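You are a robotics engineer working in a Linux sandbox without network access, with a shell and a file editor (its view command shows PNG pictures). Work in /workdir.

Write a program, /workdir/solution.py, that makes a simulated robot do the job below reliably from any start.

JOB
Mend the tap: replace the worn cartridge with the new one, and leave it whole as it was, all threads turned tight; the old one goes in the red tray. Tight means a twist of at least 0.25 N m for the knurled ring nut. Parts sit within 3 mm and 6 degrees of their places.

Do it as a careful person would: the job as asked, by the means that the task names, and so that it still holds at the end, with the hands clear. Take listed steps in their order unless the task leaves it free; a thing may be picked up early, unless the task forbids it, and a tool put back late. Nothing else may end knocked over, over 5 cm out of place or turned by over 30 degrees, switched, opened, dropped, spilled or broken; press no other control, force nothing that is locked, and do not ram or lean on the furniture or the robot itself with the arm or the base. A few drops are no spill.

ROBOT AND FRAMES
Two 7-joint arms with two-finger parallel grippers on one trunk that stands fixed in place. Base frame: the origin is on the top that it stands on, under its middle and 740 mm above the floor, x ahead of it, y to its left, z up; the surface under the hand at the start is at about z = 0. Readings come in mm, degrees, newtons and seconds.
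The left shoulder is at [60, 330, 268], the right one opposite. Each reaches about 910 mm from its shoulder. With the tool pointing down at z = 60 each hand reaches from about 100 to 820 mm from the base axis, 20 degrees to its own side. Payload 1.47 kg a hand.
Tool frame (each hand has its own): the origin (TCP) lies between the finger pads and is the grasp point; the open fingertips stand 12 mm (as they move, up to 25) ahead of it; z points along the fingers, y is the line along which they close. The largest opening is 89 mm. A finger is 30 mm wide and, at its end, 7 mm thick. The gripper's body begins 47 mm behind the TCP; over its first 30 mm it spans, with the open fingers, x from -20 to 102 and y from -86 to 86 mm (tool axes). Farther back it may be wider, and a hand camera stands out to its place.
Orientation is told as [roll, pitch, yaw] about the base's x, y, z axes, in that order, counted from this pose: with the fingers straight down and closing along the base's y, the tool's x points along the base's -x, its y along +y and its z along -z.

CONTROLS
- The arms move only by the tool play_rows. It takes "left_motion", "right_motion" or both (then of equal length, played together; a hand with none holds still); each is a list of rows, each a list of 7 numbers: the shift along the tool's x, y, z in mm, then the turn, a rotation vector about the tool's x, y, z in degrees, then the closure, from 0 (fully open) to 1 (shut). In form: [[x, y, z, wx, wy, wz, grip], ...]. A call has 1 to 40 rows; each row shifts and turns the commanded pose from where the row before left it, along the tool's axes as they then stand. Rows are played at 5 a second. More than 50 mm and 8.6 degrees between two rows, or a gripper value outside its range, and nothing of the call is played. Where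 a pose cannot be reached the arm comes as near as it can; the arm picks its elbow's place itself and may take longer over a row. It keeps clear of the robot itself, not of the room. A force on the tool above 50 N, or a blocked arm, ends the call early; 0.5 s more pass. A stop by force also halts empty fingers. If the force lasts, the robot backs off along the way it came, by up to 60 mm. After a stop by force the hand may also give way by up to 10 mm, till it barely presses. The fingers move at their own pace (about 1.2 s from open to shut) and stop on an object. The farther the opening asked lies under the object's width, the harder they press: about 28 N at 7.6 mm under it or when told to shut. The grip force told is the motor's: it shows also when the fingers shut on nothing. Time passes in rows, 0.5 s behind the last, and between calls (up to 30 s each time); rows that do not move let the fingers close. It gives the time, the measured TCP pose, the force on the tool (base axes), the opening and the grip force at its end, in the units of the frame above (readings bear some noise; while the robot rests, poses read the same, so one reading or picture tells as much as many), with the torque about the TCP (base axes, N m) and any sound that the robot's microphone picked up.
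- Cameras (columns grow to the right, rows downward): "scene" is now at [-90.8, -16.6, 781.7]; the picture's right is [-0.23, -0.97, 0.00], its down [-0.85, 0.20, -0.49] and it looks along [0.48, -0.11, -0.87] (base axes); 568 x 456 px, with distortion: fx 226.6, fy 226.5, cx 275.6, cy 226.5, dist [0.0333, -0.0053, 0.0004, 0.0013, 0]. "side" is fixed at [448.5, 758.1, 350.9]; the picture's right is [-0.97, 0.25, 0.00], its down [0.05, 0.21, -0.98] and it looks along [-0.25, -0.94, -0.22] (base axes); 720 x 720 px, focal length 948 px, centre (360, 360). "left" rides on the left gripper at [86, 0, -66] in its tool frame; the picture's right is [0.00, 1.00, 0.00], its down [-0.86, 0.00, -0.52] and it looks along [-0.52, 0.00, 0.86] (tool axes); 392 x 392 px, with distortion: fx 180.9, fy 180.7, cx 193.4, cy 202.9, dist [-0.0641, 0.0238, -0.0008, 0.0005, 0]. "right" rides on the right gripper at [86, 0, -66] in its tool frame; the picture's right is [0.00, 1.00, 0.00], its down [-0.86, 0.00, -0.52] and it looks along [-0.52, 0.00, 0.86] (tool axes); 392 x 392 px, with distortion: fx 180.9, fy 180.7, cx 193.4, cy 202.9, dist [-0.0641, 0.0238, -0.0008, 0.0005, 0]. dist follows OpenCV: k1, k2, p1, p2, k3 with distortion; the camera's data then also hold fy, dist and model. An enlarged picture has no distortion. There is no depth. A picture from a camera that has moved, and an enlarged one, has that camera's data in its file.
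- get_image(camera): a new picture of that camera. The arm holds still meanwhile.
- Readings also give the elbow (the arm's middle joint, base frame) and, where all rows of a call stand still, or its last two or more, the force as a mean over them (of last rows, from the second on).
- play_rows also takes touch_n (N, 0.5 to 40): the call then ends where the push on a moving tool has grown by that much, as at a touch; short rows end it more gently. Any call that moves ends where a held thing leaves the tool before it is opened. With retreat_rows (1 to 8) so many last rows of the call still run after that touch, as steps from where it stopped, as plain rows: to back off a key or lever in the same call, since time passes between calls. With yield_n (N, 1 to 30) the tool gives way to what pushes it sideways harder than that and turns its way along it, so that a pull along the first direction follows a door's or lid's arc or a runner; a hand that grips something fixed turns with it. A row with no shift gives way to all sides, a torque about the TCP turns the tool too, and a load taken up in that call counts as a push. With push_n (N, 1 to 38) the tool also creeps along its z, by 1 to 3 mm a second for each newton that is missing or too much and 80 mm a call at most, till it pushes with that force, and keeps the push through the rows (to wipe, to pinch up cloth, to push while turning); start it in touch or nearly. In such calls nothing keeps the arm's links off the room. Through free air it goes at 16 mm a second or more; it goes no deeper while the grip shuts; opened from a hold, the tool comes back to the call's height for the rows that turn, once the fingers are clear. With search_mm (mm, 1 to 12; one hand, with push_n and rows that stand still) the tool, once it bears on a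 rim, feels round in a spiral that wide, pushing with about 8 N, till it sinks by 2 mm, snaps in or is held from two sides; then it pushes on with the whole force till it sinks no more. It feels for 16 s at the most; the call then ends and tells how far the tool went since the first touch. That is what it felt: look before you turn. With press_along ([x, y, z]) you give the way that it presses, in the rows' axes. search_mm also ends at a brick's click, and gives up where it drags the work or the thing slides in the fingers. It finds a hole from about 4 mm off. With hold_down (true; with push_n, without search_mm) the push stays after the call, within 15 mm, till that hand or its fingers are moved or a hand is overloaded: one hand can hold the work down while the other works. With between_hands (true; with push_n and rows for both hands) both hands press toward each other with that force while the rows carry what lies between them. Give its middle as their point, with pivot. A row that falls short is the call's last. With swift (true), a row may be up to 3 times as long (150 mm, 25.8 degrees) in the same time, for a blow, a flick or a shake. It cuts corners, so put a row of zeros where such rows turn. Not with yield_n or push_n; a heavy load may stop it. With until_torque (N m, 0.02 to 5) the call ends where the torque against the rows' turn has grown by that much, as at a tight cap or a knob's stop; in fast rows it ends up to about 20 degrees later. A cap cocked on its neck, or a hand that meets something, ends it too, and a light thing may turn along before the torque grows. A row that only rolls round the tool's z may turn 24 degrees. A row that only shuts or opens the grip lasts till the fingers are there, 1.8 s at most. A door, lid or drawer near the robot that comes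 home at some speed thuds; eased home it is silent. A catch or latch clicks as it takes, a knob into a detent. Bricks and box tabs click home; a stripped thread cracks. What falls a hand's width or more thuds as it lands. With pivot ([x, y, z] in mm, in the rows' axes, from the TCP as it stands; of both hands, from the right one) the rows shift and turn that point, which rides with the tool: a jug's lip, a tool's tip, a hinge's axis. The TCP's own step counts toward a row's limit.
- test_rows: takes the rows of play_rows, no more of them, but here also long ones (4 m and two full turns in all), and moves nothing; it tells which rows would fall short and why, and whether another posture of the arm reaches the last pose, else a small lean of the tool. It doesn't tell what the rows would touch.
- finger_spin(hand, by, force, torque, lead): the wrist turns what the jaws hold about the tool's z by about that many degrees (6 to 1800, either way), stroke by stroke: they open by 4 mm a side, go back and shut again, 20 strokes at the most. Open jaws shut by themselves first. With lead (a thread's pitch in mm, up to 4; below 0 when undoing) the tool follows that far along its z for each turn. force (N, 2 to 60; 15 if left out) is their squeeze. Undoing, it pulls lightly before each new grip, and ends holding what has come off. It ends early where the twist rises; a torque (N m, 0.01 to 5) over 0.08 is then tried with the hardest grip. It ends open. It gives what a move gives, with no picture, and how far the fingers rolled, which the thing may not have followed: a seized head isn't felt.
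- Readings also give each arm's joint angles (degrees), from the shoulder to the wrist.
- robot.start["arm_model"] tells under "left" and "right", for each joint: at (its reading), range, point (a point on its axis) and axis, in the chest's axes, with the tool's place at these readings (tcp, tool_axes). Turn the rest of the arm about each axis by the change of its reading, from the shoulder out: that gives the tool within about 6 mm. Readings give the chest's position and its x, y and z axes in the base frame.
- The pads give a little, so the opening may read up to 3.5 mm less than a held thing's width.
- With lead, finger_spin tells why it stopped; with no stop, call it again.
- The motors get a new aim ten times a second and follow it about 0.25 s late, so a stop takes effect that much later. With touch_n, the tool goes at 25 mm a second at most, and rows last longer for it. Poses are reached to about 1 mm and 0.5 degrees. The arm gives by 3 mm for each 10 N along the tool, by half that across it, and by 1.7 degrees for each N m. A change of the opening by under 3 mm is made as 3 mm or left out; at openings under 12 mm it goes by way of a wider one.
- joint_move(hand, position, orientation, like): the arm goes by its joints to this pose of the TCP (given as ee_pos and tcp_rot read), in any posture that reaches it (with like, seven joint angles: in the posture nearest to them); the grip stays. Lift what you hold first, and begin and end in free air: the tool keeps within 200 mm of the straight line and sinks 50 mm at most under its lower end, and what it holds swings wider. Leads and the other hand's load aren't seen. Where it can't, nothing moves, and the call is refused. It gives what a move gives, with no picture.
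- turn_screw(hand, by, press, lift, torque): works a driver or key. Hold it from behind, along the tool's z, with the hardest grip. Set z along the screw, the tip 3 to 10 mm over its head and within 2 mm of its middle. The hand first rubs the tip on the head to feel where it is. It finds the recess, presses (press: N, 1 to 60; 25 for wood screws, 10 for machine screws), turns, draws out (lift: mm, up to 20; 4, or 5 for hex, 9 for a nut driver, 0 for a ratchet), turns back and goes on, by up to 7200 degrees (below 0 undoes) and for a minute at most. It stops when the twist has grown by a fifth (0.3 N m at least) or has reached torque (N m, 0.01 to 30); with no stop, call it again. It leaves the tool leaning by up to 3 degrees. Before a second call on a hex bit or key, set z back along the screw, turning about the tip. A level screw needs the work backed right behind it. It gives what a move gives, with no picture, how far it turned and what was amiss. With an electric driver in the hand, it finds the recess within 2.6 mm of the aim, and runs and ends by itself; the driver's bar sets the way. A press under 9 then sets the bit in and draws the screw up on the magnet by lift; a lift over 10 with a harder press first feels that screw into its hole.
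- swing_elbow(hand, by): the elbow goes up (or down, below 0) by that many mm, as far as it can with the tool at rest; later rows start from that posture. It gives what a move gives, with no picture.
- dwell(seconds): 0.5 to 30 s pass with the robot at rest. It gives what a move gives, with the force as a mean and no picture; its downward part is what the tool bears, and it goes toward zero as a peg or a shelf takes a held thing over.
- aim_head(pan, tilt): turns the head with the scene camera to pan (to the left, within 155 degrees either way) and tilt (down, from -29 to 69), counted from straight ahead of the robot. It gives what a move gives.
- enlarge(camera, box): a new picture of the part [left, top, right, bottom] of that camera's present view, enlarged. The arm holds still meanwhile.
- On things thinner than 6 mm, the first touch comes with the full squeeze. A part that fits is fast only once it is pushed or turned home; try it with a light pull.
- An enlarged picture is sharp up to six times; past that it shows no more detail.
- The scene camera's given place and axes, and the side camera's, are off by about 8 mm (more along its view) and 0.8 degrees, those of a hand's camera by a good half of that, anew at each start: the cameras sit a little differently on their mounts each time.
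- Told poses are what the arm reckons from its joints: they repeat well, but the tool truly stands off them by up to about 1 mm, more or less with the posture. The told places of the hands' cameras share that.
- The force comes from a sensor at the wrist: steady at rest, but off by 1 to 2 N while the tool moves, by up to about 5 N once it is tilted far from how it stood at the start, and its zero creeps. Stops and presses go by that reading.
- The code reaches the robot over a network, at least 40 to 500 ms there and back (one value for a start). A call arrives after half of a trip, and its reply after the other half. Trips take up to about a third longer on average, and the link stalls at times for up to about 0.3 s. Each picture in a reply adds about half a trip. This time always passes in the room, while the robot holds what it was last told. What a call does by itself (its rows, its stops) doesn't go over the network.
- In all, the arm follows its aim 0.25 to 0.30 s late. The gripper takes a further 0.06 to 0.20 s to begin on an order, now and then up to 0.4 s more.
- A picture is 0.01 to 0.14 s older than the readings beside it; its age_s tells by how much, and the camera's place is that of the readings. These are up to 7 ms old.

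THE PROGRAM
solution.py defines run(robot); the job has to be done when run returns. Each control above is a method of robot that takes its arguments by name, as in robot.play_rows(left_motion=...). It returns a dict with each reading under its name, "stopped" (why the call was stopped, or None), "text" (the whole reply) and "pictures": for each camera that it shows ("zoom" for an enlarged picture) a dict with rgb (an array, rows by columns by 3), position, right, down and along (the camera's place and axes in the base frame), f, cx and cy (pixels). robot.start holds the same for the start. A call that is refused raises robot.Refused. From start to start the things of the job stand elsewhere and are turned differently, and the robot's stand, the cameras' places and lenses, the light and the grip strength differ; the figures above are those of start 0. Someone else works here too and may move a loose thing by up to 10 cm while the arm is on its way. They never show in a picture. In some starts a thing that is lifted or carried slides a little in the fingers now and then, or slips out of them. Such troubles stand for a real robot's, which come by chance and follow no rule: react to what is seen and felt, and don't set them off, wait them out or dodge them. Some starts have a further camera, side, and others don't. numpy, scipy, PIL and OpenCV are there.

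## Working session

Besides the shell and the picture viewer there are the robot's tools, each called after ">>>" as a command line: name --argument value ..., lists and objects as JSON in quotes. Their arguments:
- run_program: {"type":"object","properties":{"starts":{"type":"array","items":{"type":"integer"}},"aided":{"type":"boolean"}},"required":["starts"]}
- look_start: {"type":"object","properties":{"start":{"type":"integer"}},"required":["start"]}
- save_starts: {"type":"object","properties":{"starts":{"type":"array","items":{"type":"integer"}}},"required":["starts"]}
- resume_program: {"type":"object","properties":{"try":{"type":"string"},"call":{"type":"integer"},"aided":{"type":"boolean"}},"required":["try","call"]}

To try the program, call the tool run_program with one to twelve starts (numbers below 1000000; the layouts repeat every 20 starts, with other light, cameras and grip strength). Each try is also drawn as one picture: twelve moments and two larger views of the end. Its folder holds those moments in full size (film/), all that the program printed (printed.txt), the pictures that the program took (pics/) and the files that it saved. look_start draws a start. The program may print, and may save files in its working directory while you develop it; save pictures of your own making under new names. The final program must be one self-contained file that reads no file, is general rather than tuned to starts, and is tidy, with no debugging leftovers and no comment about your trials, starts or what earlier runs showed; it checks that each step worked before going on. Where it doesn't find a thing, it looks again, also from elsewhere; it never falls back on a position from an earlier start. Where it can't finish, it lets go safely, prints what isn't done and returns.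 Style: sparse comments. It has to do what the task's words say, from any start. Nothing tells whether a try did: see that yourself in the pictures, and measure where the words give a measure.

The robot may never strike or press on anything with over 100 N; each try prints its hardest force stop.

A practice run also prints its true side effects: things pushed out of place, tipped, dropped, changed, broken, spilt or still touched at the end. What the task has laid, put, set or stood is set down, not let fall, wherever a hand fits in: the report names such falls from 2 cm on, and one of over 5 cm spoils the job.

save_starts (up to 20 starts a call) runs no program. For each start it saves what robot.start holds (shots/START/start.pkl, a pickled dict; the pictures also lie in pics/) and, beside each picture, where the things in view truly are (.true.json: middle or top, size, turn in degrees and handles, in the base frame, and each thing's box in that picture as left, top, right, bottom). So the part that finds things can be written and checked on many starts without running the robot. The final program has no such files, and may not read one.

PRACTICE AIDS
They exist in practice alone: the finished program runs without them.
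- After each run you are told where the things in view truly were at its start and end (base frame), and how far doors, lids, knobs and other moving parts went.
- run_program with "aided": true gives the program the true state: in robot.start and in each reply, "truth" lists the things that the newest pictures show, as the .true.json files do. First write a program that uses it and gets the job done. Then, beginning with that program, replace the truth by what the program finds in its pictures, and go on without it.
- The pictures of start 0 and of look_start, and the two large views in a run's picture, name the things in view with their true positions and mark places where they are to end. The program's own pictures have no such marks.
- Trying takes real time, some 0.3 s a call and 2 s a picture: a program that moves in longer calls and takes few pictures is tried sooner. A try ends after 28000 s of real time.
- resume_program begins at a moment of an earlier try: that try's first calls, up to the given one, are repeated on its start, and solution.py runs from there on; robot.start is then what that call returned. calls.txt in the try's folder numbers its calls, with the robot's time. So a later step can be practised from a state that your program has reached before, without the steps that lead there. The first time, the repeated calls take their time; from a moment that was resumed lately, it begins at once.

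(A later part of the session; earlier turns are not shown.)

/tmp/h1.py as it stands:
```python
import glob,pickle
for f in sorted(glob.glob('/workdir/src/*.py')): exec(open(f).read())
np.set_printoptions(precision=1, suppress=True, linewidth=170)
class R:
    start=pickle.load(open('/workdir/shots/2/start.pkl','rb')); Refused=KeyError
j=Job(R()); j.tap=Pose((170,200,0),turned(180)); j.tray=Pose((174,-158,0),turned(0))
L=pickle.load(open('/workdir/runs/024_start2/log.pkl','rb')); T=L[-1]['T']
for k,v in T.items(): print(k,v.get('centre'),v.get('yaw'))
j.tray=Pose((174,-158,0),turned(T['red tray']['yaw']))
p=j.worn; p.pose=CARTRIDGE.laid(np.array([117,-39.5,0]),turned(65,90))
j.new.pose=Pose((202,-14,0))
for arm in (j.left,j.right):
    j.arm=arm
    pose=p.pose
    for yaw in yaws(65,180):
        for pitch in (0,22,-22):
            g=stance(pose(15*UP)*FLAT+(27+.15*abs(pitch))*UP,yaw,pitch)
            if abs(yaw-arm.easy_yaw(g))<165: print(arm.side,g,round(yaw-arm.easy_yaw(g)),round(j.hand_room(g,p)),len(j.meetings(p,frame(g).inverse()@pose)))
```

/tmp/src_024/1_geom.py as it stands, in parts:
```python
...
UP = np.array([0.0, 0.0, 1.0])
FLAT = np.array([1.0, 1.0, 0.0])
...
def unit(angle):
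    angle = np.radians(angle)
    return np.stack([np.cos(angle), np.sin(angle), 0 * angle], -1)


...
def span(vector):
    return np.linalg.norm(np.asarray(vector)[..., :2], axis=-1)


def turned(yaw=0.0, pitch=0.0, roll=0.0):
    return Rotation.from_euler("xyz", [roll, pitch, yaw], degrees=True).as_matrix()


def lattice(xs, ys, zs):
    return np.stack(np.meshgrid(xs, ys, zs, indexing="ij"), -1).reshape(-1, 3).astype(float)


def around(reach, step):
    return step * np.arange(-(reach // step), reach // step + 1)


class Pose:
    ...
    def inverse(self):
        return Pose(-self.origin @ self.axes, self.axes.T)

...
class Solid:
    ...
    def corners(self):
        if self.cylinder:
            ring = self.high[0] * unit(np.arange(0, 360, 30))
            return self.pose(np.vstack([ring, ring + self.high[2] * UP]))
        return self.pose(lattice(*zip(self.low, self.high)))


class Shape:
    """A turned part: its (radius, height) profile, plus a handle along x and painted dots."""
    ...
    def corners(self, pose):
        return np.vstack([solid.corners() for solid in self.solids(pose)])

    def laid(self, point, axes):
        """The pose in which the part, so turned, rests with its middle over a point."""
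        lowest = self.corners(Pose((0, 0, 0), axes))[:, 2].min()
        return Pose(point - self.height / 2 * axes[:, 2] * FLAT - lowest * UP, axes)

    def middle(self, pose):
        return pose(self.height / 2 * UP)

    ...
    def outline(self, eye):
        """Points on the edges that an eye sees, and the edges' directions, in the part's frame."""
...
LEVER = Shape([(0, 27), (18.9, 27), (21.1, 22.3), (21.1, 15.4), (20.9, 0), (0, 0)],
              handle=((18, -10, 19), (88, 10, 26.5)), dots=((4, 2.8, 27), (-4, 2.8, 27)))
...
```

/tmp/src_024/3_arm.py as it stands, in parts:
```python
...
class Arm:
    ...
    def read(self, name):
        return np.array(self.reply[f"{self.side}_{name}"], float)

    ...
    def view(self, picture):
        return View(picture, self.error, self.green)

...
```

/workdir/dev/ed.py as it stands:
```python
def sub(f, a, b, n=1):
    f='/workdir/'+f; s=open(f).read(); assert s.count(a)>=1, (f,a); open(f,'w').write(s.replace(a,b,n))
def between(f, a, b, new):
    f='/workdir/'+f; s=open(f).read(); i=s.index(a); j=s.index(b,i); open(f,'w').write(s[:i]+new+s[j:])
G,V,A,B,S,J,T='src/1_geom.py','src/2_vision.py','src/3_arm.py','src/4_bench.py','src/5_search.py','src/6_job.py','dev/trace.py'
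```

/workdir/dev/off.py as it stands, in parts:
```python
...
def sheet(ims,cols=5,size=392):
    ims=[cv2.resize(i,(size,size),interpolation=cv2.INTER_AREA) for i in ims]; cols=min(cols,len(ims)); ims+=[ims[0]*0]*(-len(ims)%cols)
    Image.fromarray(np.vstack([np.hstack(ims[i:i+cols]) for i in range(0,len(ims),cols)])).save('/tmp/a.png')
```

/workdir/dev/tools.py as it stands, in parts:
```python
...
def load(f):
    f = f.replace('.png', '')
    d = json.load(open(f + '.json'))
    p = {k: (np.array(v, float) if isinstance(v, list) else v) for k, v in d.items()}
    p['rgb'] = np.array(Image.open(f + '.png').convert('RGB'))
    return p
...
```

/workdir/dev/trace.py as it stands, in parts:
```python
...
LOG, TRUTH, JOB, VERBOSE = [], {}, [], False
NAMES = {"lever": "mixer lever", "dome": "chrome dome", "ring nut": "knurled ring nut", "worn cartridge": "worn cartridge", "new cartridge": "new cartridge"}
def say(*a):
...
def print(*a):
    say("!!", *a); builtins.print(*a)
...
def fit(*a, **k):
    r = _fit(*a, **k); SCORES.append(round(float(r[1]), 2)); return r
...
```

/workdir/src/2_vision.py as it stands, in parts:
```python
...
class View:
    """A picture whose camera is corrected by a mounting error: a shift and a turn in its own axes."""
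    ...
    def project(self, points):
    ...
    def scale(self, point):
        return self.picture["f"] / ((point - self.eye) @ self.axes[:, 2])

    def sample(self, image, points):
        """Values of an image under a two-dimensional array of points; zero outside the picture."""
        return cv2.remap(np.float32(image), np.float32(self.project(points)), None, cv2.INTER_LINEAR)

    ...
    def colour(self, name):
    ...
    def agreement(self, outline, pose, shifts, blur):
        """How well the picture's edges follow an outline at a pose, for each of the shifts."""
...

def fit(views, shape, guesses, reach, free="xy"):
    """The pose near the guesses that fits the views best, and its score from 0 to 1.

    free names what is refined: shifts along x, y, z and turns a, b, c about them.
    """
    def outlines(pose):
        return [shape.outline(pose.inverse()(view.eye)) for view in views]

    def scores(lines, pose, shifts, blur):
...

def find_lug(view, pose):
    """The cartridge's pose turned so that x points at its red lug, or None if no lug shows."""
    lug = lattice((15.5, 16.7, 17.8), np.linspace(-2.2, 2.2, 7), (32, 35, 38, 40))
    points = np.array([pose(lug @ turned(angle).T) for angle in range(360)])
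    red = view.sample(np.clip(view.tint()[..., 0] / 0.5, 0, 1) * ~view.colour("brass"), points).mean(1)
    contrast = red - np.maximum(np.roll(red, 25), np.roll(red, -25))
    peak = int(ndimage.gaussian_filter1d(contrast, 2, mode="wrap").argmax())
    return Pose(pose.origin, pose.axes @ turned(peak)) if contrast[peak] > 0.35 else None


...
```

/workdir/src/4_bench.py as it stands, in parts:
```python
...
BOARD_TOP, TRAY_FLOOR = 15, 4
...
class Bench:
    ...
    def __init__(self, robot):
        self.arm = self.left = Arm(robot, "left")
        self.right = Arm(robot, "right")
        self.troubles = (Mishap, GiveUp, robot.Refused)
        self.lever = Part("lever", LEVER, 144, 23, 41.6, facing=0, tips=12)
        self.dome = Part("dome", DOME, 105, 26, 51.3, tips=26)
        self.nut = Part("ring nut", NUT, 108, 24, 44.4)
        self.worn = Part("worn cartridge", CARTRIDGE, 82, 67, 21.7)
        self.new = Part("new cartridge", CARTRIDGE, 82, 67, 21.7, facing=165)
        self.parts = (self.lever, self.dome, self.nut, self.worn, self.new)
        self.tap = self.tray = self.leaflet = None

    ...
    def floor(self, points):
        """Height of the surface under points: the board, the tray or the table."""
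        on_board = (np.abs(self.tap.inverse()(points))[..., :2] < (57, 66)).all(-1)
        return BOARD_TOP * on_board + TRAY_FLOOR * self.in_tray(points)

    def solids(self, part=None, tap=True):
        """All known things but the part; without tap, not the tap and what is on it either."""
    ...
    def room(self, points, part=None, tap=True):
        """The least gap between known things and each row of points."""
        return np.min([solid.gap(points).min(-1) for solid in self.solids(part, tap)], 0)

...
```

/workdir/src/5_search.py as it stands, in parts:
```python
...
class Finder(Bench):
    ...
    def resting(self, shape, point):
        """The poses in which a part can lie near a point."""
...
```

View /tmp/a.png

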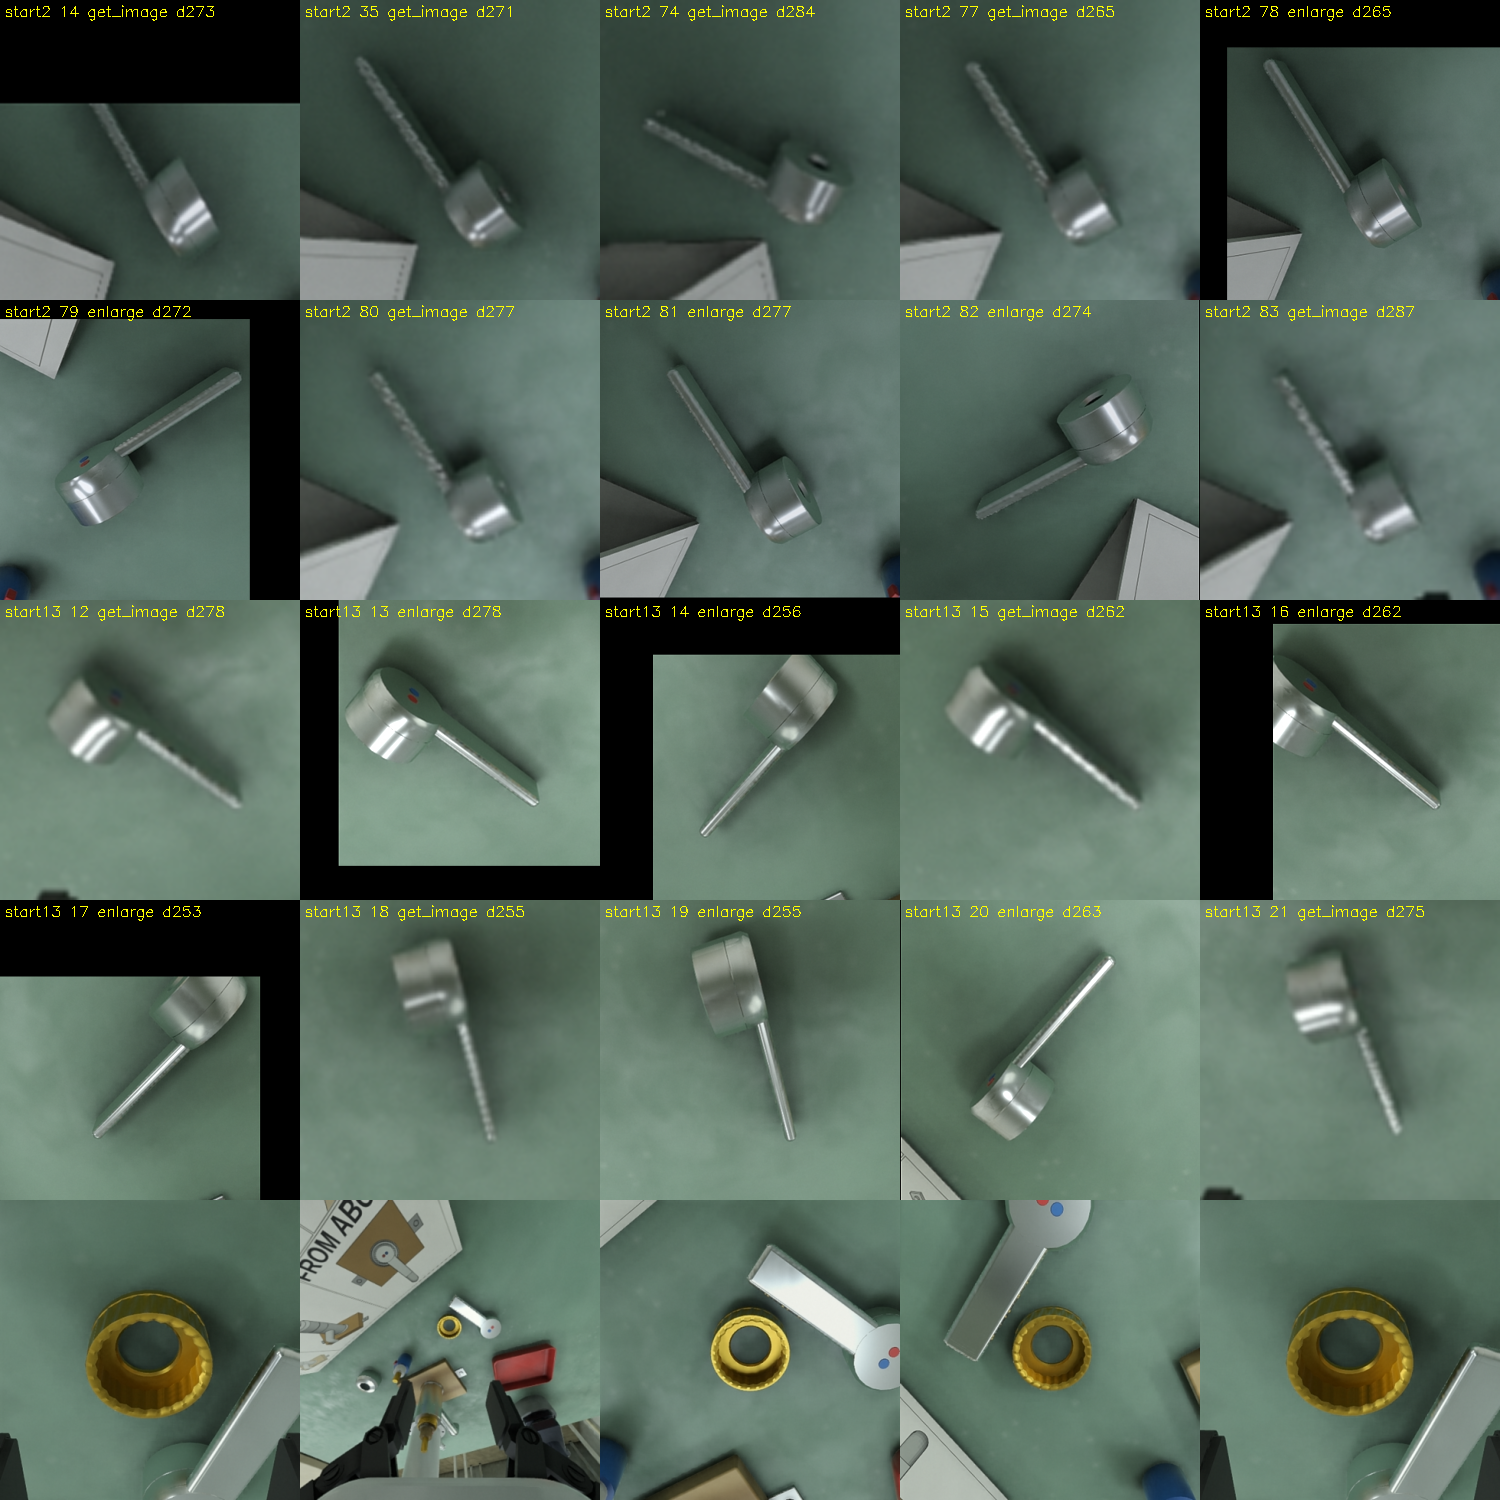

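```bash
cd /workdir; grep "identify lever" runs/025_start13/log.txt | head -4 | cut -c1-120; grep "identify lever at \[3[0-9.]* *-" runs/025_start2/log.txt | head -4 | cut -c1-120; cat > /tmp/h10.py <<'E'
exec(open('/workdir/dev/off.py').read())
ims=[]
for run,c,idx in (('025_start2',(327,-44,0),(81,82)),('025_start13',(282,299,0),(19,20))):
    L=pickle.load(open(f'/workdir/runs/{run}/log.pkl','rb')); views=[View(L[i]['pic'],L[i]['error'],L[i]['green']) for i in idx]
    g=[LEVER.laid(np.array(c)-33*unit(h),turned(h,7,roll)) for h in range(0,360,10) for roll in (90,270)]
    for free in ('xyc','xyzabc'):
        p,s=fit(views,LEVER,g,(20,20,0),free); print(run,free,round(s*100),p.origin,Rotation.from_matrix(p.axes).as_euler('xyz',degrees=True),LEVER.corners(p)[:,2].min())
    for v in views:
        u=np.int32(v.project(p((33,0,13)))); s=int(65*v.scale(p.origin)); k=3
        im=cv2.resize(v.picture['rgb'],None,fx=k,fy=k,interpolation=cv2.INTER_CUBIC)
        for q in v.project(p(LEVER.outline(p.inverse()(v.eye))[0])): cv2.circle(im,tuple(np.int32(np.round(q*k+1))),2,(255,0,255),-1)
        im=np.pad(im,((900,900),(900,900),(0,0))); x,y=u*k+900; ims.append(im[y-s*k:y+s*k,x-s*k:x+s*k])
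sheet(ims,2,700)
E
python3 /tmp/h10.py
```

```text
      identify lever at [290.8 255.8   0. ] [0.36, 0.38] -> 0.36  [20s]
      identify lever at [244.4 271.2   0. ] [0.29, 0.37] -> 0.29  [20s]
      identify lever at [275.7 303.    0. ] [0.39, 0.4] -> 0.39  [20s]
      identify lever at [321.8 294.2   0. ] [0.37, 0.4] -> 0.37  [17s]
      identify lever at [331.5 -47.4   0. ] [0.47, 0.5] -> 0.47 (array([298. , -27.9,  20.9]), 90, 62) TILTED [327.0, -4
      identify lever at [371.9 -53.5   0. ] [0.26, 0.43] -> 0.26  
025_start2 xyc 47 [291.7 -39.8  20.9] [-90.    7.  -28.4] 0.0
025_start2 xyzabc 50 [291.7 -39.2  19.9] [-87.3   7.6 -27.7] -0.9780143824930256
025_start13 xyc 42 [307.7 321.3  20.9] [ -90.     7.  -162.2] -3.552713678800501e-15
025_start13 xyzabc 42 [307.3 320.8  21.7] [ -89.2   13.  -162.5] -7.549548698531115
```

View /tmp/a.png

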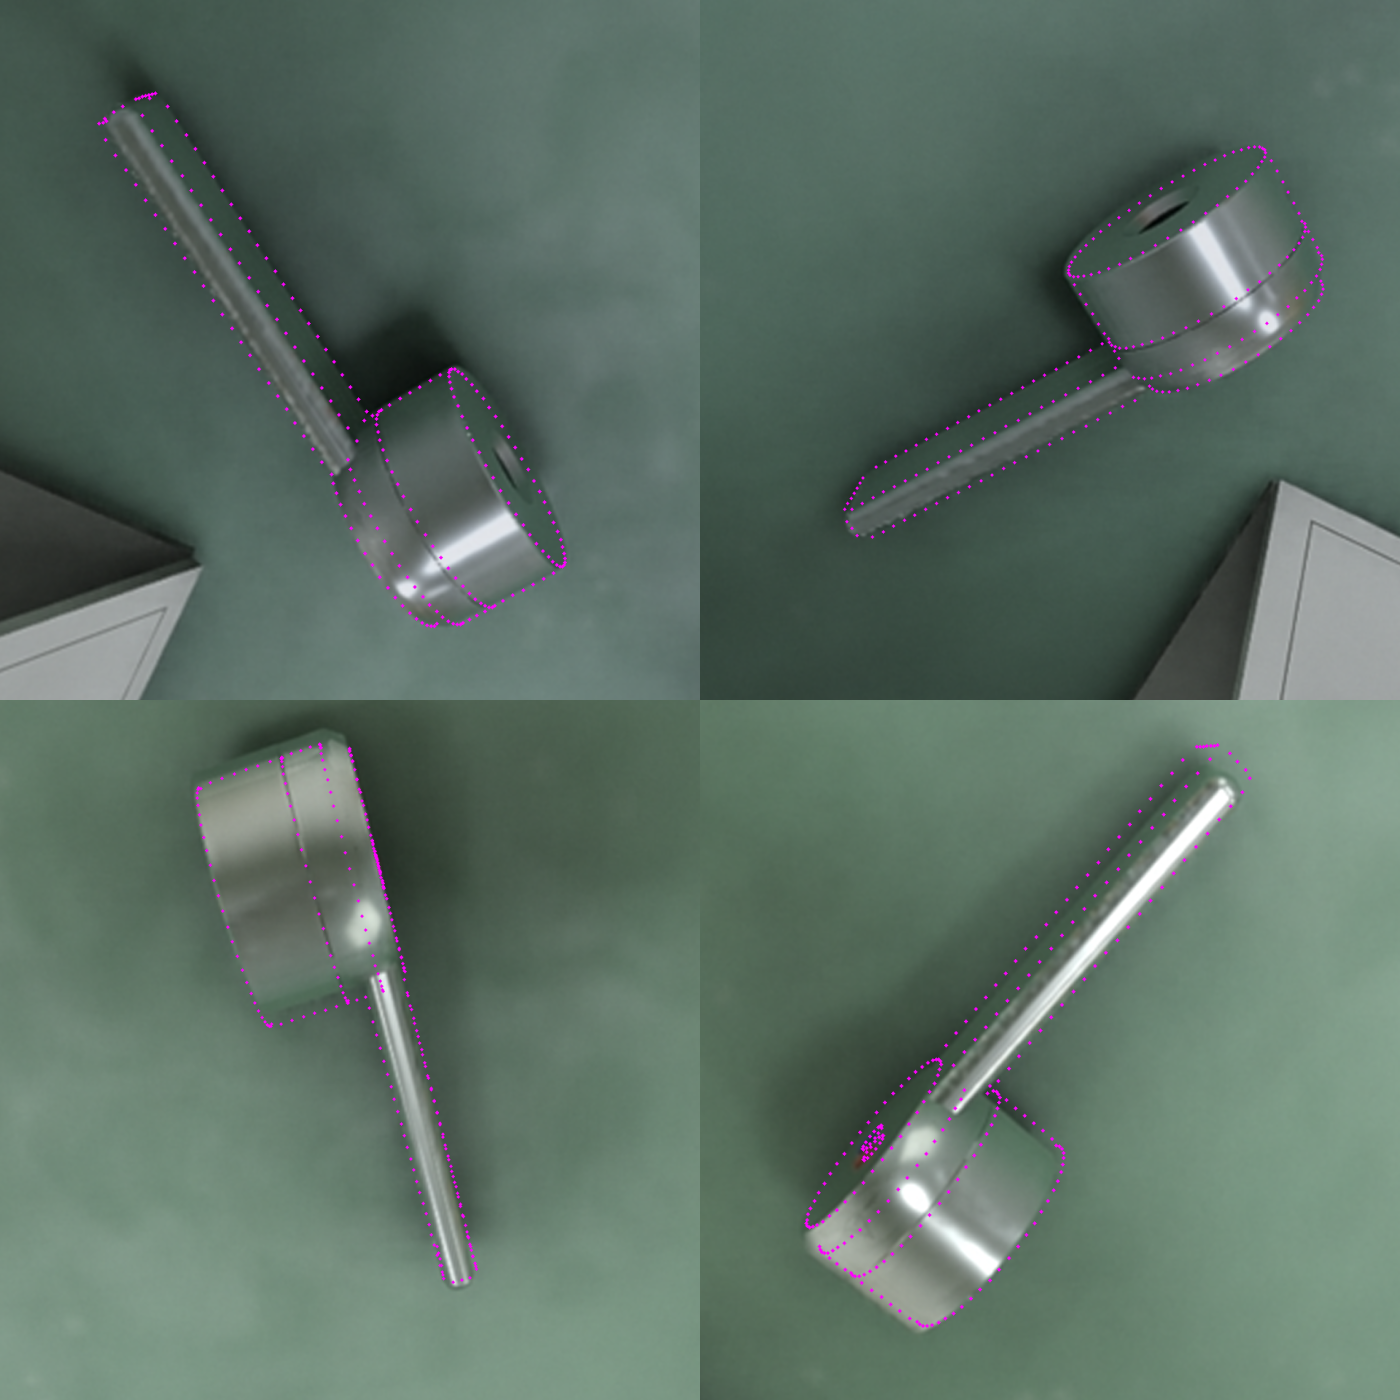

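```bash
cd /workdir; python3 - <<'E'
exec(open('/workdir/dev/ed.py').read())
between(V,"def fit(views","def find_lug",'''def fits(views, shape, guesses, reach, frees):
    """Poses near the guesses that fit the views best, each with a score from 0 to 1.

    Each entry of frees names what is refined: shifts along x, y, z and turns a, b, c about them.
    """
    def outlines(pose):
        return [shape.outline(pose.inverse()(view.eye)) for view in views]

    def scores(lines, pose, shifts, blur):
        return np.mean([view.agreement(line, pose, shifts, blur) for view, line in zip(views, lines)], 0)

    def varied(pose, free, values):
        change = np.zeros(6)
        change[["xyzabc".index(name) for name in free]] = values
        turn = Rotation.from_rotvec(np.radians(2 * change[3:])).as_matrix()
        return Pose(pose.origin + change[:3], turn @ pose.axes)

    def refine(pose, free):
        for blur, size in ((coarse, step), (0.8, 0.5)):
            lines = outlines(pose)
            simplex = size * np.vstack([np.zeros(len(free)), np.eye(len(free))])
            best = minimize(lambda x: -scores(lines, varied(pose, free, x), np.zeros((1, 3)), blur)[0], simplex[0],
                            method="Nelder-Mead", bounds=[(-10, 10)] * len(free),
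                            options=dict(initial_simplex=simplex, xatol=0.05, fatol=1e-3))
            pose = varied(pose, free, best.x)
        return pose, -best.fun

    step, coarse = (1.5, 2.5) if max(reach) <= 12 else (2.5, 5)
    shifts = lattice(*(around(r, step) for r in reach))
    rough = []
    for guess in guesses:
        values = scores(outlines(guess), guess, shifts, coarse)
        rough.append((Pose(guess.origin + shifts[values.argmax()], guess.axes), values.max()))
    rough.sort(key=lambda item: -item[1])
    return [refine(pose, free) for pose, _ in rough[:4 + len(rough) // 40] for free in frees]


def best_of(scored):
    return max(scored, key=lambda item: item[1])


def fit(views, shape, guesses, reach, free):
    return best_of(fits(views, shape, guesses, reach, [free]))


''')
E
cat > /tmp/k1.py <<'E'
exec(open('/tmp/h1.py').read().split("L=pickle")[0])
import re,sys,os
NAMES = {"lever": "mixer lever", "dome": "chrome dome", "ring nut": "knurled ring nut", "worn cartridge": "worn cartridge", "new cartridge": "new cartridge"}
out=[]; jobs=[]
for run in sorted(glob.glob('/workdir/runs/02[2-5]_*')):
    if not os.path.exists(run+'/log.pkl'): continue
    L=pickle.load(open(run+'/log.pkl','rb'))
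    pts=[(m[0],np.array(m[1].split(),float)) for m in re.findall(r'identify (.*?) at \[(.*?)\]',open(run+'/log.txt').read())]
    idx=[i for i,r in enumerate(L) if r['tag'].endswith('identify')]
    pairs=[]; k=0
    while k+1<len(idx):
        if idx[k+1]==idx[k]+1: pairs.append(idx[k]); k+=2
        else: k+=1
    if len(pairs)!=len(pts): print(run,'mismatch',len(pairs),len(pts)); continue
    done=[]
    for n,(i,(name,point)) in enumerate(zip(pairs,pts)):
        if any(a==name and span(b-point)<18 for a,b in done): continue
        done.append((name,point))
        if len(done)%2!=int(sys.argv[1]): continue
        views=[View(r['pic'],r['error'],r['green']) for r in L[i:i+2]]
        j.tap=Pose(L[i]['tap'][0],turned(L[i]['tap'][1])); T=L[i+1]['T']; t=T.get('red tray')
        j.tray=Pose(np.array(t['centre'])*FLAT,turned(t['yaw']+90)) if t else Pose((900,900,0))
        part=[p for p in j.parts if p.name==name][0]
        R=fits(views,part.shape,j.resting(part.shape,point),(30,30,0),('xyc','xyzabc'))
        later=[L[k]['T'].get(NAMES[name]) for k in range(i+1,min(i+5,len(L)))]
        out.append(dict(run=run,i=i,name=name,point=point,R=[(p.origin,p.axes,s) for p,s in R],truth=later,tap=L[i]['tap'],tray=(j.tray.origin,j.tray.axes)))
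    del L
    pickle.dump(out,open(f'/tmp/k1_{sys.argv[1]}.pkl','wb'))
print(len(out))
E
python3 - <<'E'
import pickle,glob,json
L=pickle.load(open('/workdir/runs/025_start3/log.pkl','rb')); print(L[-1]['T']['red tray'])
E
grep lay_out runs/025_start3/log.txt | tail -1 | cut -c1-160
export OMP_NUM_THREADS=1; (timeout 560 python3 /tmp/k1.py 0 & timeout 560 python3 /tmp/k1.py 1; wait); ls -la /tmp/k1_*
```

```text
{'name': 'red tray', 'centre': [257.0, -53.0, 13.0], 'size': [130.0, 100.0, 25.0], 'yaw': -102.0, 'tilt': 0, 'foot_top_z': [0.0, 25.0]}
  lay_out  views 3 tap (array([170.2, 149.5,   0. ]), 180) [ 0.2 -0.5] tray [260. -56.   0.] [ 3. -3.] leaflet [350.7 274.4   0. ] new [244.  56.   0.] [-5. -5.
-rw-r--r-- 1 agent agent 321387 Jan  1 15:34 /tmp/k1_0.pkl
-rw-r--r-- 1 agent agent 370743 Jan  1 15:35 /tmp/k1_1.pkl
```

```bash
cd /workdir; cat > /tmp/k2.py <<'E'
exec(open('/tmp/h1.py').read().split("L=pickle")[0])
D=sum([pickle.load(open(f'/tmp/k1_{k}.pkl','rb')) for k in (0,1)],[]); D.sort(key=lambda d:(d['run'],d['i']))
print(len(D),sorted({d['run'][-11:] for d in D if '025' in d['run']}))
def halo(views,shape,pose):
    corners=shape.corners(pose); mid=shape.middle(pose)
    points=mid*FLAT+lattice(around(110,5),around(110,5),[0])
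    low=corners[:,2].min(); floor=min((0,TRAY_FLOOR,BOARD_TOP),key=lambda f:abs(f-low)); col={0:'table',TRAY_FLOOR:'red',BOARD_TOP:'wood'}[floor]
    points=points+floor*UP
    gap=np.min([s.gap(points+np.array([5,12,20])[:,None,None]*UP) for s in shape.solids(pose)],(0,1))
    ring=points[(gap>8)&(gap<24)][None]
    m=[v.sample(v.colour(col),ring)[0] for v in views]; ins=[v.sample(np.ones(v.picture['rgb'].shape[:2]),ring)[0] for v in views]
    return np.max(m,0).mean(), np.sum(m)/max(np.sum(ins),1)
run=None
for d in D:
    if d['run']!=run: run=d['run']; L=pickle.load(open(run+'/log.pkl','rb'))
    views=[View(r['pic'],r['error'],r['green']) for r in L[d['i']:d['i']+2]]
    for v in views:
        import functools; v.colour=functools.lru_cache(v.colour)
    part=[p for p in j.parts if p.name==d['name']][0]; d['F']=[]
    for k,(o,a,s) in enumerate(d['R']):
        p=Pose(o,a); c=p((33.5,0,13.5)) if part is j.lever else part.shape.middle(p)
        err=min([np.linalg.norm(c-t['centre']) for t in d['truth'] if t]+[999])
        cs=part.shape.corners(p); j.tap=Pose(d['tap'][0],turned(d['tap'][1])); j.tray=Pose(d['tray'][0],d['tray'][1]@turned(90))
        d['F'].append(dict(s=s,lean=k%2,err=err,low=cs[:,2].min(),sunk=(cs[:,2]-j.floor(cs)).min(),halo=halo(views,part.shape,p),tilt=p.tilt,c=c,room=j.room(cs,part)))
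pickle.dump(D,open('/tmp/k2.pkl','wb'))
E
OMP_NUM_THREADS=1 python3 /tmp/k2.py; cat > /tmp/k3.py <<'E'
import pickle,numpy as np
D=pickle.load(open('/tmp/k2.pkl','rb'))
def rate(f): return (f['s']-0.06*f['lean'])*f['halo'][1]*(-5<f['sunk']<12)*(f['room']>-8)
for name in ('lever','dome','ring nut','worn cartridge','new cartridge'):
    T,F=[],[]
    for d in D:
        if d['name']!=name: continue
        f=max(d['F'],key=rate); has=min(x['err'] for x in d['F'])<6
        (T if f['err']<6 else F).append((round(rate(f),2),d['run'].split('/')[-1][1:].replace('_start','/'),d['i'],f"s{f['s']:.2f} h{f['halo'][1]:.2f} L{f['lean']} t{f['tilt']:.0f} e{f['err']:.0f}"+' MISSED'*int(has and f['err']>=6)))
    print(name,len(T),len(F))
    for x in sorted(T)[:6]: print('   T',*x)
    for x in sorted(F)[::-1][:9]: print('   F',*x)
    print('   missed',[x for x in F if 'MISS' in x[3]])
E
python3 /tmp/k3.py
```

```text
168 ['025_start10', '025_start13', '025_start14']
lever 12 69
   T 0.32 25/13 208 s0.32 h0.99 L0 t180 e4
   T 0.34 25/13 25 s0.36 h0.96 L0 t90 e3
   T 0.36 25/13 22 s0.37 h0.97 L0 t90 e1
   T 0.38 25/13 19 s0.39 h0.98 L0 t180 e4
   T 0.39 24/1 60 s0.54 h0.82 L1 t64 e2
   T 0.4 25/13 205 s0.43 h0.93 L0 t90 e1
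   F 0.35 24/10 42 s0.43 h0.83 L0 t60 e170
   F 0.33 25/13 13 s0.36 h0.92 L0 t180 e12
   F 0.32 24/10 46 s0.48 h0.76 L1 t138 e170
   F 0.29 25/13 178 s0.33 h0.88 L0 t180 e443
   F 0.26 25/13 99 s0.46 h0.58 L0 t90 e400
   F 0.26 24/10 49 s0.40 h0.65 L0 t180 e153
   F 0.25 25/13 16 s0.29 h0.89 L0 t90 e24 MISSED
   F 0.25 24/10 36 s0.37 h0.68 L0 t90 e178
   F 0.25 23/10 19 s0.45 h0.55 L0 t60 e471
   missed [(np.float64(0.25), '25/13', 16, 's0.29 h0.89 L0 t90 e24 MISSED')]
dome 8 11
   T 0.63 24/11 56 s0.70 h0.90 L0 t0 e1
   T 0.64 22/0 25 s0.68 h0.94 L0 t180 e1
   T 0.64 23/0 49 s0.68 h0.95 L0 t0 e1
   T 0.65 23/0 43 s0.70 h0.93 L0 t180 e1
   T 0.68 23/1 49 s0.69 h0.99 L0 t0 e1
   T 0.7 25/10 20 s0.71 h0.98 L0 t0 e1
   F 0.65 23/1 42 s0.70 h0.92 L0 t180 e159
   F 0.58 25/10 15 s0.74 h0.78 L0 t180 e205
   F 0.55 22/12 31 s0.73 h0.76 L0 t180 e366
   F 0.28 24/11 53 s0.40 h0.70 L0 t90 e360
   F 0.25 24/0 68 s0.26 h0.98 L0 t90 e999
   F 0.21 24/0 60 s0.32 h0.83 L1 t94 e999
   F 0.21 24/0 57 s0.27 h0.76 L0 t85 e999
   F 0.15 24/11 49 s0.25 h0.59 L0 t85 e228
   F 0.13 24/0 54 s0.22 h0.59 L0 t90 e999
   missed []
ring nut 9 34
   T 0.4 25/14 192 s0.77 h0.52 L0 t180 e3
   T 0.6 24/11 19 s0.87 h0.69 L0 t0 e2
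   T 0.66 24/0 38 s0.93 h0.71 L0 t0 e1
   T 0.77 25/14 91 s0.85 h0.91 L0 t180 e1
   T 0.84 25/14 199 s0.92 h0.92 L0 t0 e1
   T 0.89 23/0 53 s0.89 h1.00 L0 t0 e0
   F 0.8 22/12 47 s0.92 h0.87 L0 t0 e191
   F 0.79 23/1 53 s0.81 h0.98 L0 t180 e182
   F 0.75 22/12 41 s0.81 h0.93 L0 t180 e176
   F 0.68 25/10 47 s0.84 h0.81 L0 t180 e239
   F 0.67 25/10 43 s0.81 h0.82 L0 t180 e239
   F 0.36 25/14 82 s0.43 h0.84 L0 t0 e229
   F 0.3 25/14 85 s0.35 h0.84 L0 t0 e234
   F 0.3 25/10 34 s0.64 h0.53 L1 t79 e220
   F 0.28 25/14 43 s0.40 h0.70 L0 t85 e203
   missed []
worn cartridge 1 1
   T 0.49 24/2 25 s0.49 h0.99 L0 t90 e2
   F 0.07 24/2 22 s0.15 h0.50 L0 t180 e177
   missed []
new cartridge 12 11
   T 0.22 25/14 141 s0.52 h0.49 L1 t73 e1
   T 0.54 22/12 26 s0.71 h0.75 L0 t0 e0
   T 0.54 25/14 148 s0.57 h0.95 L0 t90 e2
   T 0.54 25/14 171 s0.69 h0.79 L0 t0 e2
   T 0.57 24/0 26 s0.71 h0.81 L0 t0 e1
   T 0.58 23/1 20 s0.60 h0.98 L0 t90 e2
   F 0.23 25/14 129 s0.25 h0.91 L0 t90 e114
   F 0.2 25/14 161 s0.22 h0.90 L0 t90 e193
   F 0.18 25/14 132 s0.24 h0.73 L0 t180 e139
   F 0.18 25/14 122 s0.20 h0.91 L0 t90 e110
   F 0.15 25/14 155 s0.17 h0.88 L0 t85 e169
   F 0.13 25/14 116 s0.20 h0.66 L0 t0 e34
   F 0.12 25/14 125 s0.26 h0.46 L0 t85 e117
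   F 0.1 25/14 138 s0.22 h0.45 L0 t180 e63
   F 0.09 25/14 158 s0.17 h0.76 L1 t148 e165
   missed []
```

```bash
cd /workdir; cat > /tmp/k4.py <<'E'
exec(open('/workdir/dev/off.py').read())
S=[]
for run,c,h,idxs in (('025_start2',(291.7,-39.8),-28.4,(78,81)),('025_start13',(307.7,321.3),-162.2,(19,22,25,205,208))):
    L=pickle.load(open(f'/workdir/runs/{run}/log.pkl','rb'))
    for i in idxs:
        S.append((f'{run[9:]}/{i}',[dict(r,T=None) for r in L[i:i+2]],Pose((*c,20.9),turned(h,7,-90))))
L=pickle.load(open(f'/workdir/runs/024_start1/log.pkl','rb')); S.append(('1/60',L[60:62],Pose((223.5,-93.8,18.3),turned(-155.9,13.5,-62.9))))
for d in pickle.load(open('/tmp/k2.pkl','rb')):
    if d['name']=='lever':
        k=int(np.argmax([f['s']*(f['err']<4)*(1-f['lean']) for f in d['F']]))
        if d['F'][k]['s']>0.6 and d['F'][k]['err']<4:
            L=pickle.load(open(d['run']+'/log.pkl','rb')); S.append((d['run'][-7:]+f"/{d['i']}",L[d['i']:d['i']+2],Pose(*d['R'][k][:2])))
pickle.dump([(n,[{k:r[k] for k in ('pic','error','green')} for r in R],(p.origin,p.axes)) for n,R,p in S],open('/tmp/lev.pkl','wb'))
ims=[]
for n,R,p in S[:7:2]+S[8:12:2]:
    views=[View(r['pic'],r['error'],r['green']) for r in R]
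    p,s=fit(views,LEVER,[p],(0,0,0),'xyc')
    for v in views:
        u=np.int32(v.project(p((33,0,13)))); s=int(62*v.scale(p.origin)); k=2
        im=cv2.resize(v.picture['rgb'],None,fx=k,fy=k,interpolation=cv2.INTER_CUBIC)
        P,Dn=LEVER.outline(p.inverse()(v.eye))
        for q,d in zip(P,Dn):
            a=v.agreement((q[None],d[None]),p,np.zeros((1,3)),0.8)[0]
            cv2.circle(im,tuple(np.int32(np.round(v.project(p(q))*k+.5))),2,(255,255,0) if a>.45 else (255,0,0) if a<-.1 else (0,0,255),-1)
        im=np.pad(im,((900,900),(900,900),(0,0))); x,y=u*k+900; ims.append(im[y-s*k:y+s*k,x-s*k:x+s*k])
sheet(ims,4,440); print([s[0] for s in S])
E
python3 /tmp/k4.py
```

```text
['2/78', '2/81', '13/19', '13/22', '13/25', '13/205', '13/208', '1/60', '_start0/13', 'start12/13', '_start0/17', '_start0/20', '_start1/12', '_start7/16']
```

View /tmp/a.png

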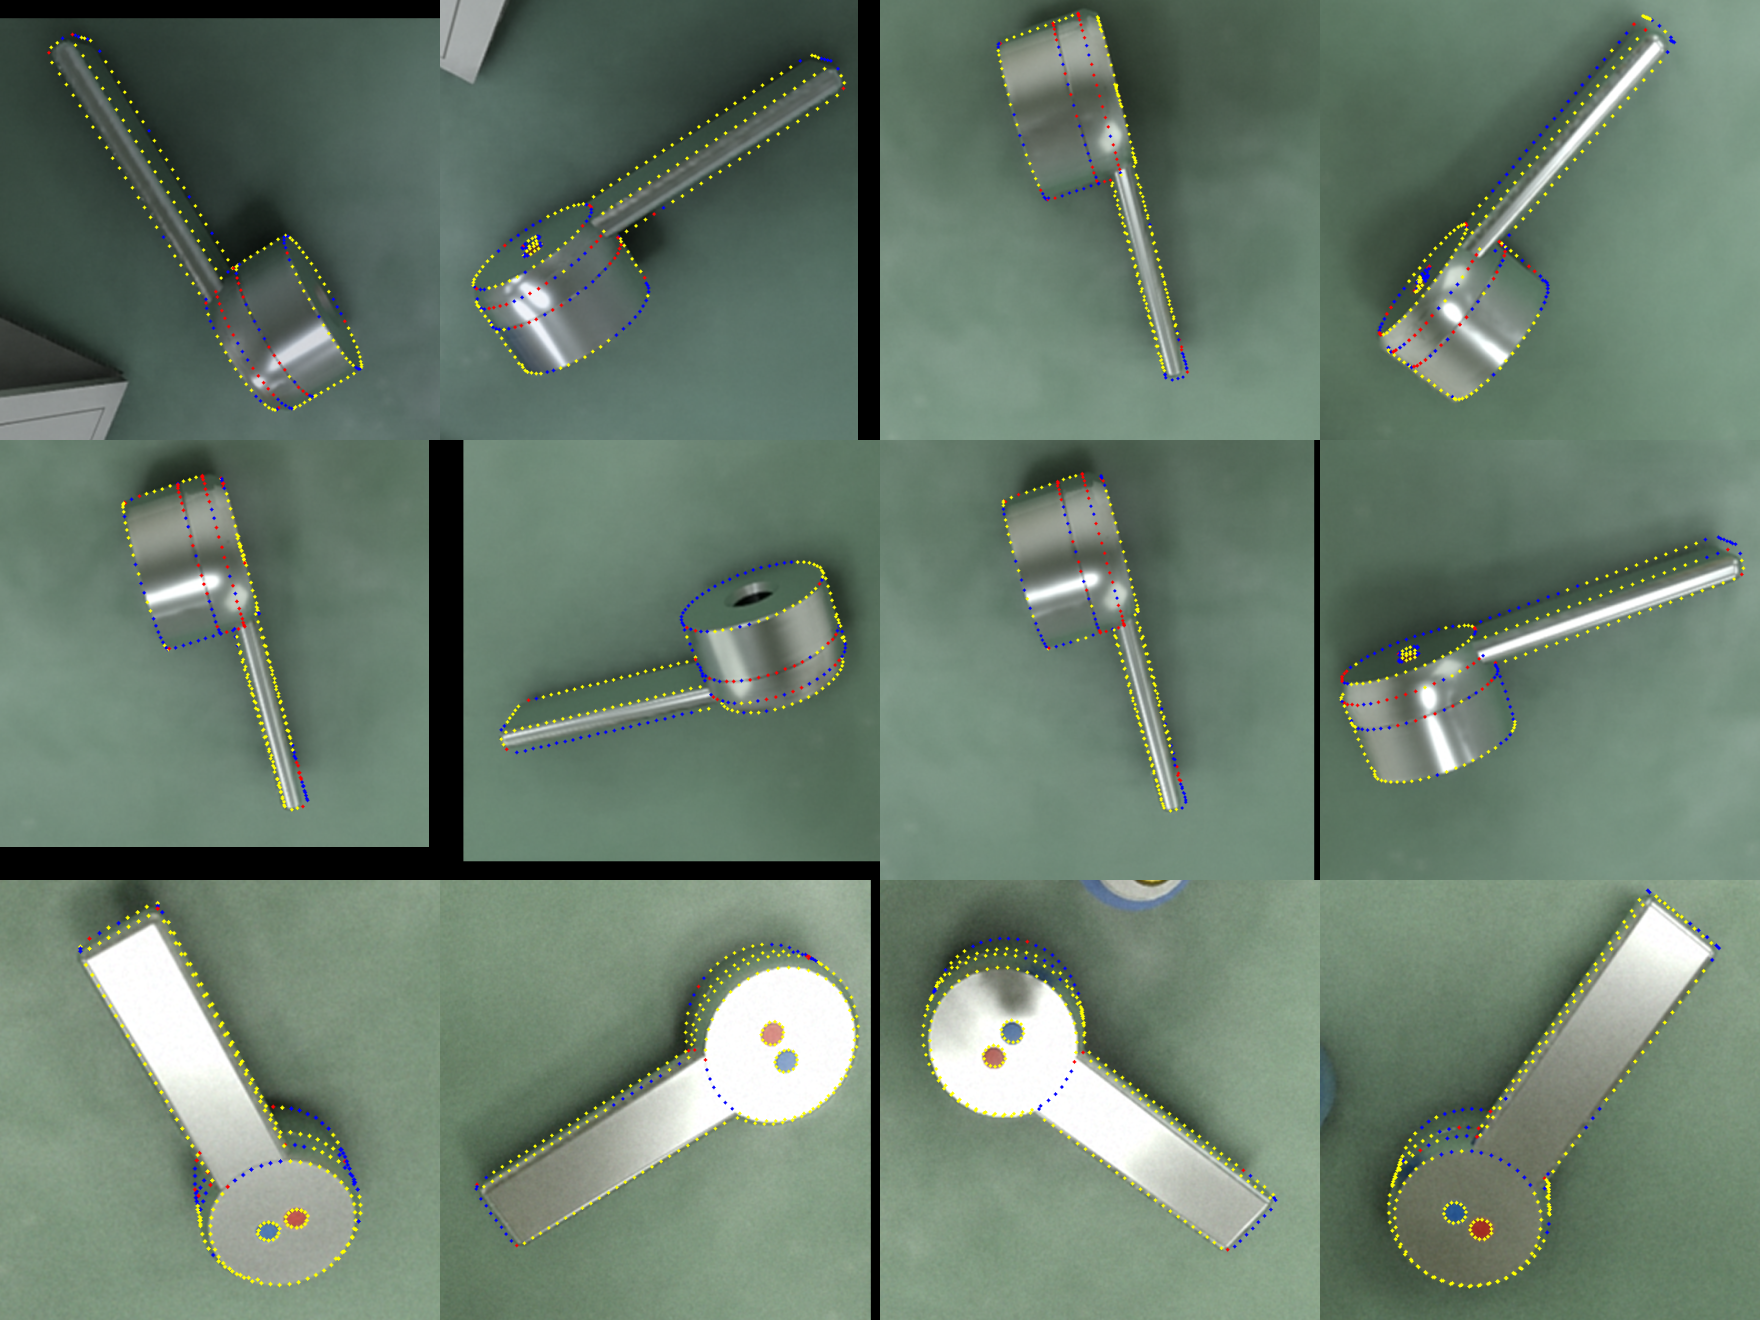

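```bash
cd /workdir; cat > /tmp/k5.py <<'E'
exec(open('/workdir/dev/off.py').read())
S=[(n,[View(r['pic'],r['error'],r['green']) for r in R],Pose(*p)) for n,R,p in pickle.load(open('/tmp/lev.pkl','rb'))]
dots=((4, 2.8, 27), (-4, 2.8, 27))
P0=[(0, 27), (18.9, 27), (21.1, 22.3), (21.1, 15.4), (20.9, 0), (0, 0)]
P1=[(0, 27), (18.9, 27), (21.1, 22.3), (20.9, 0), (0, 0)]
P2=[(0, 27), (19.2, 27), (21, 0), (0, 0)]
H0=((18, -10, 19), (88, 10, 26.5)); H1=((18, -9.5, 20.2), (87, 9.5, 26)); H2=((18,-9.3,21),(87,9.3,26))
class Sm(Shape):
    def outline(self,eye):
        p,d=Shape.outline(self,eye); r=span(p); inner=(abs(r-21.1)<.01)&(abs(d[:,2])<.01)&(p[:,2]>1)
        ray=(eye-p)/np.linalg.norm(eye-p,axis=1,keepdims=True); facing=(ray*p*FLAT).sum(1)/np.maximum(r,1)
        keep=~inner|(facing<.45); return p[keep],d[keep]
V={'old':Shape(P0,H0,dots),'P1H1':Shape(P1,H1,dots),'SmH0':Sm(P0,H0,dots),'SmH1':Sm(P0,H1,dots),'SmH2':Sm(P0,H2,dots),'SmH1hole':Sm(P0,H1,dots+((0,5.5,0),))}
for k,sh in V.items():
    a,b=[],[]
    for n,views,p in S:
        a.append(fit(views,sh,[p],(0,0,0),'xyc')[1])
    for n,views,p in S[:7]:
        b.append(fit(views,sh,[sh.laid(p.origin*FLAT,turned(p.heading,d,r)) for d,r in ((0,0),(0,180),(7,90))],(20,20,0),'xyc')[1])
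    print(k,np.round(np.array(a)*100).astype(int),'rival',np.round(np.array(b)*100).astype(int),flush=True)
E
OMP_NUM_THREADS=1 python3 /tmp/k5.py
```

```text
old [46 47 43 37 38 43 37 54 67 72 71 68 71 66] rival [29 28 39 37 31 35 32]
P1H1 [61 61 59 51 57 56 56 63 70 78 75 72 73 73] rival [29 27 40 37 29 37 34]
SmH0 [56 58 53 46 47 53 47 60 68 72 71 68 71 66] rival [29 28 39 37 31 35 32]
SmH1 [66 67 62 55 59 60 60 66 69 73 74 70 72 69] rival [29 29 37 37 30 36 32]
SmH2 [63 65 62 57 62 62 61 66 68 71 73 70 72 69] rival [29 29 39 37 31 34 31]
SmH1hole [64 64 62 54 57 60 60 66 69 70 74 70 72 66] rival [29 28 37 35 30 34 30]
```

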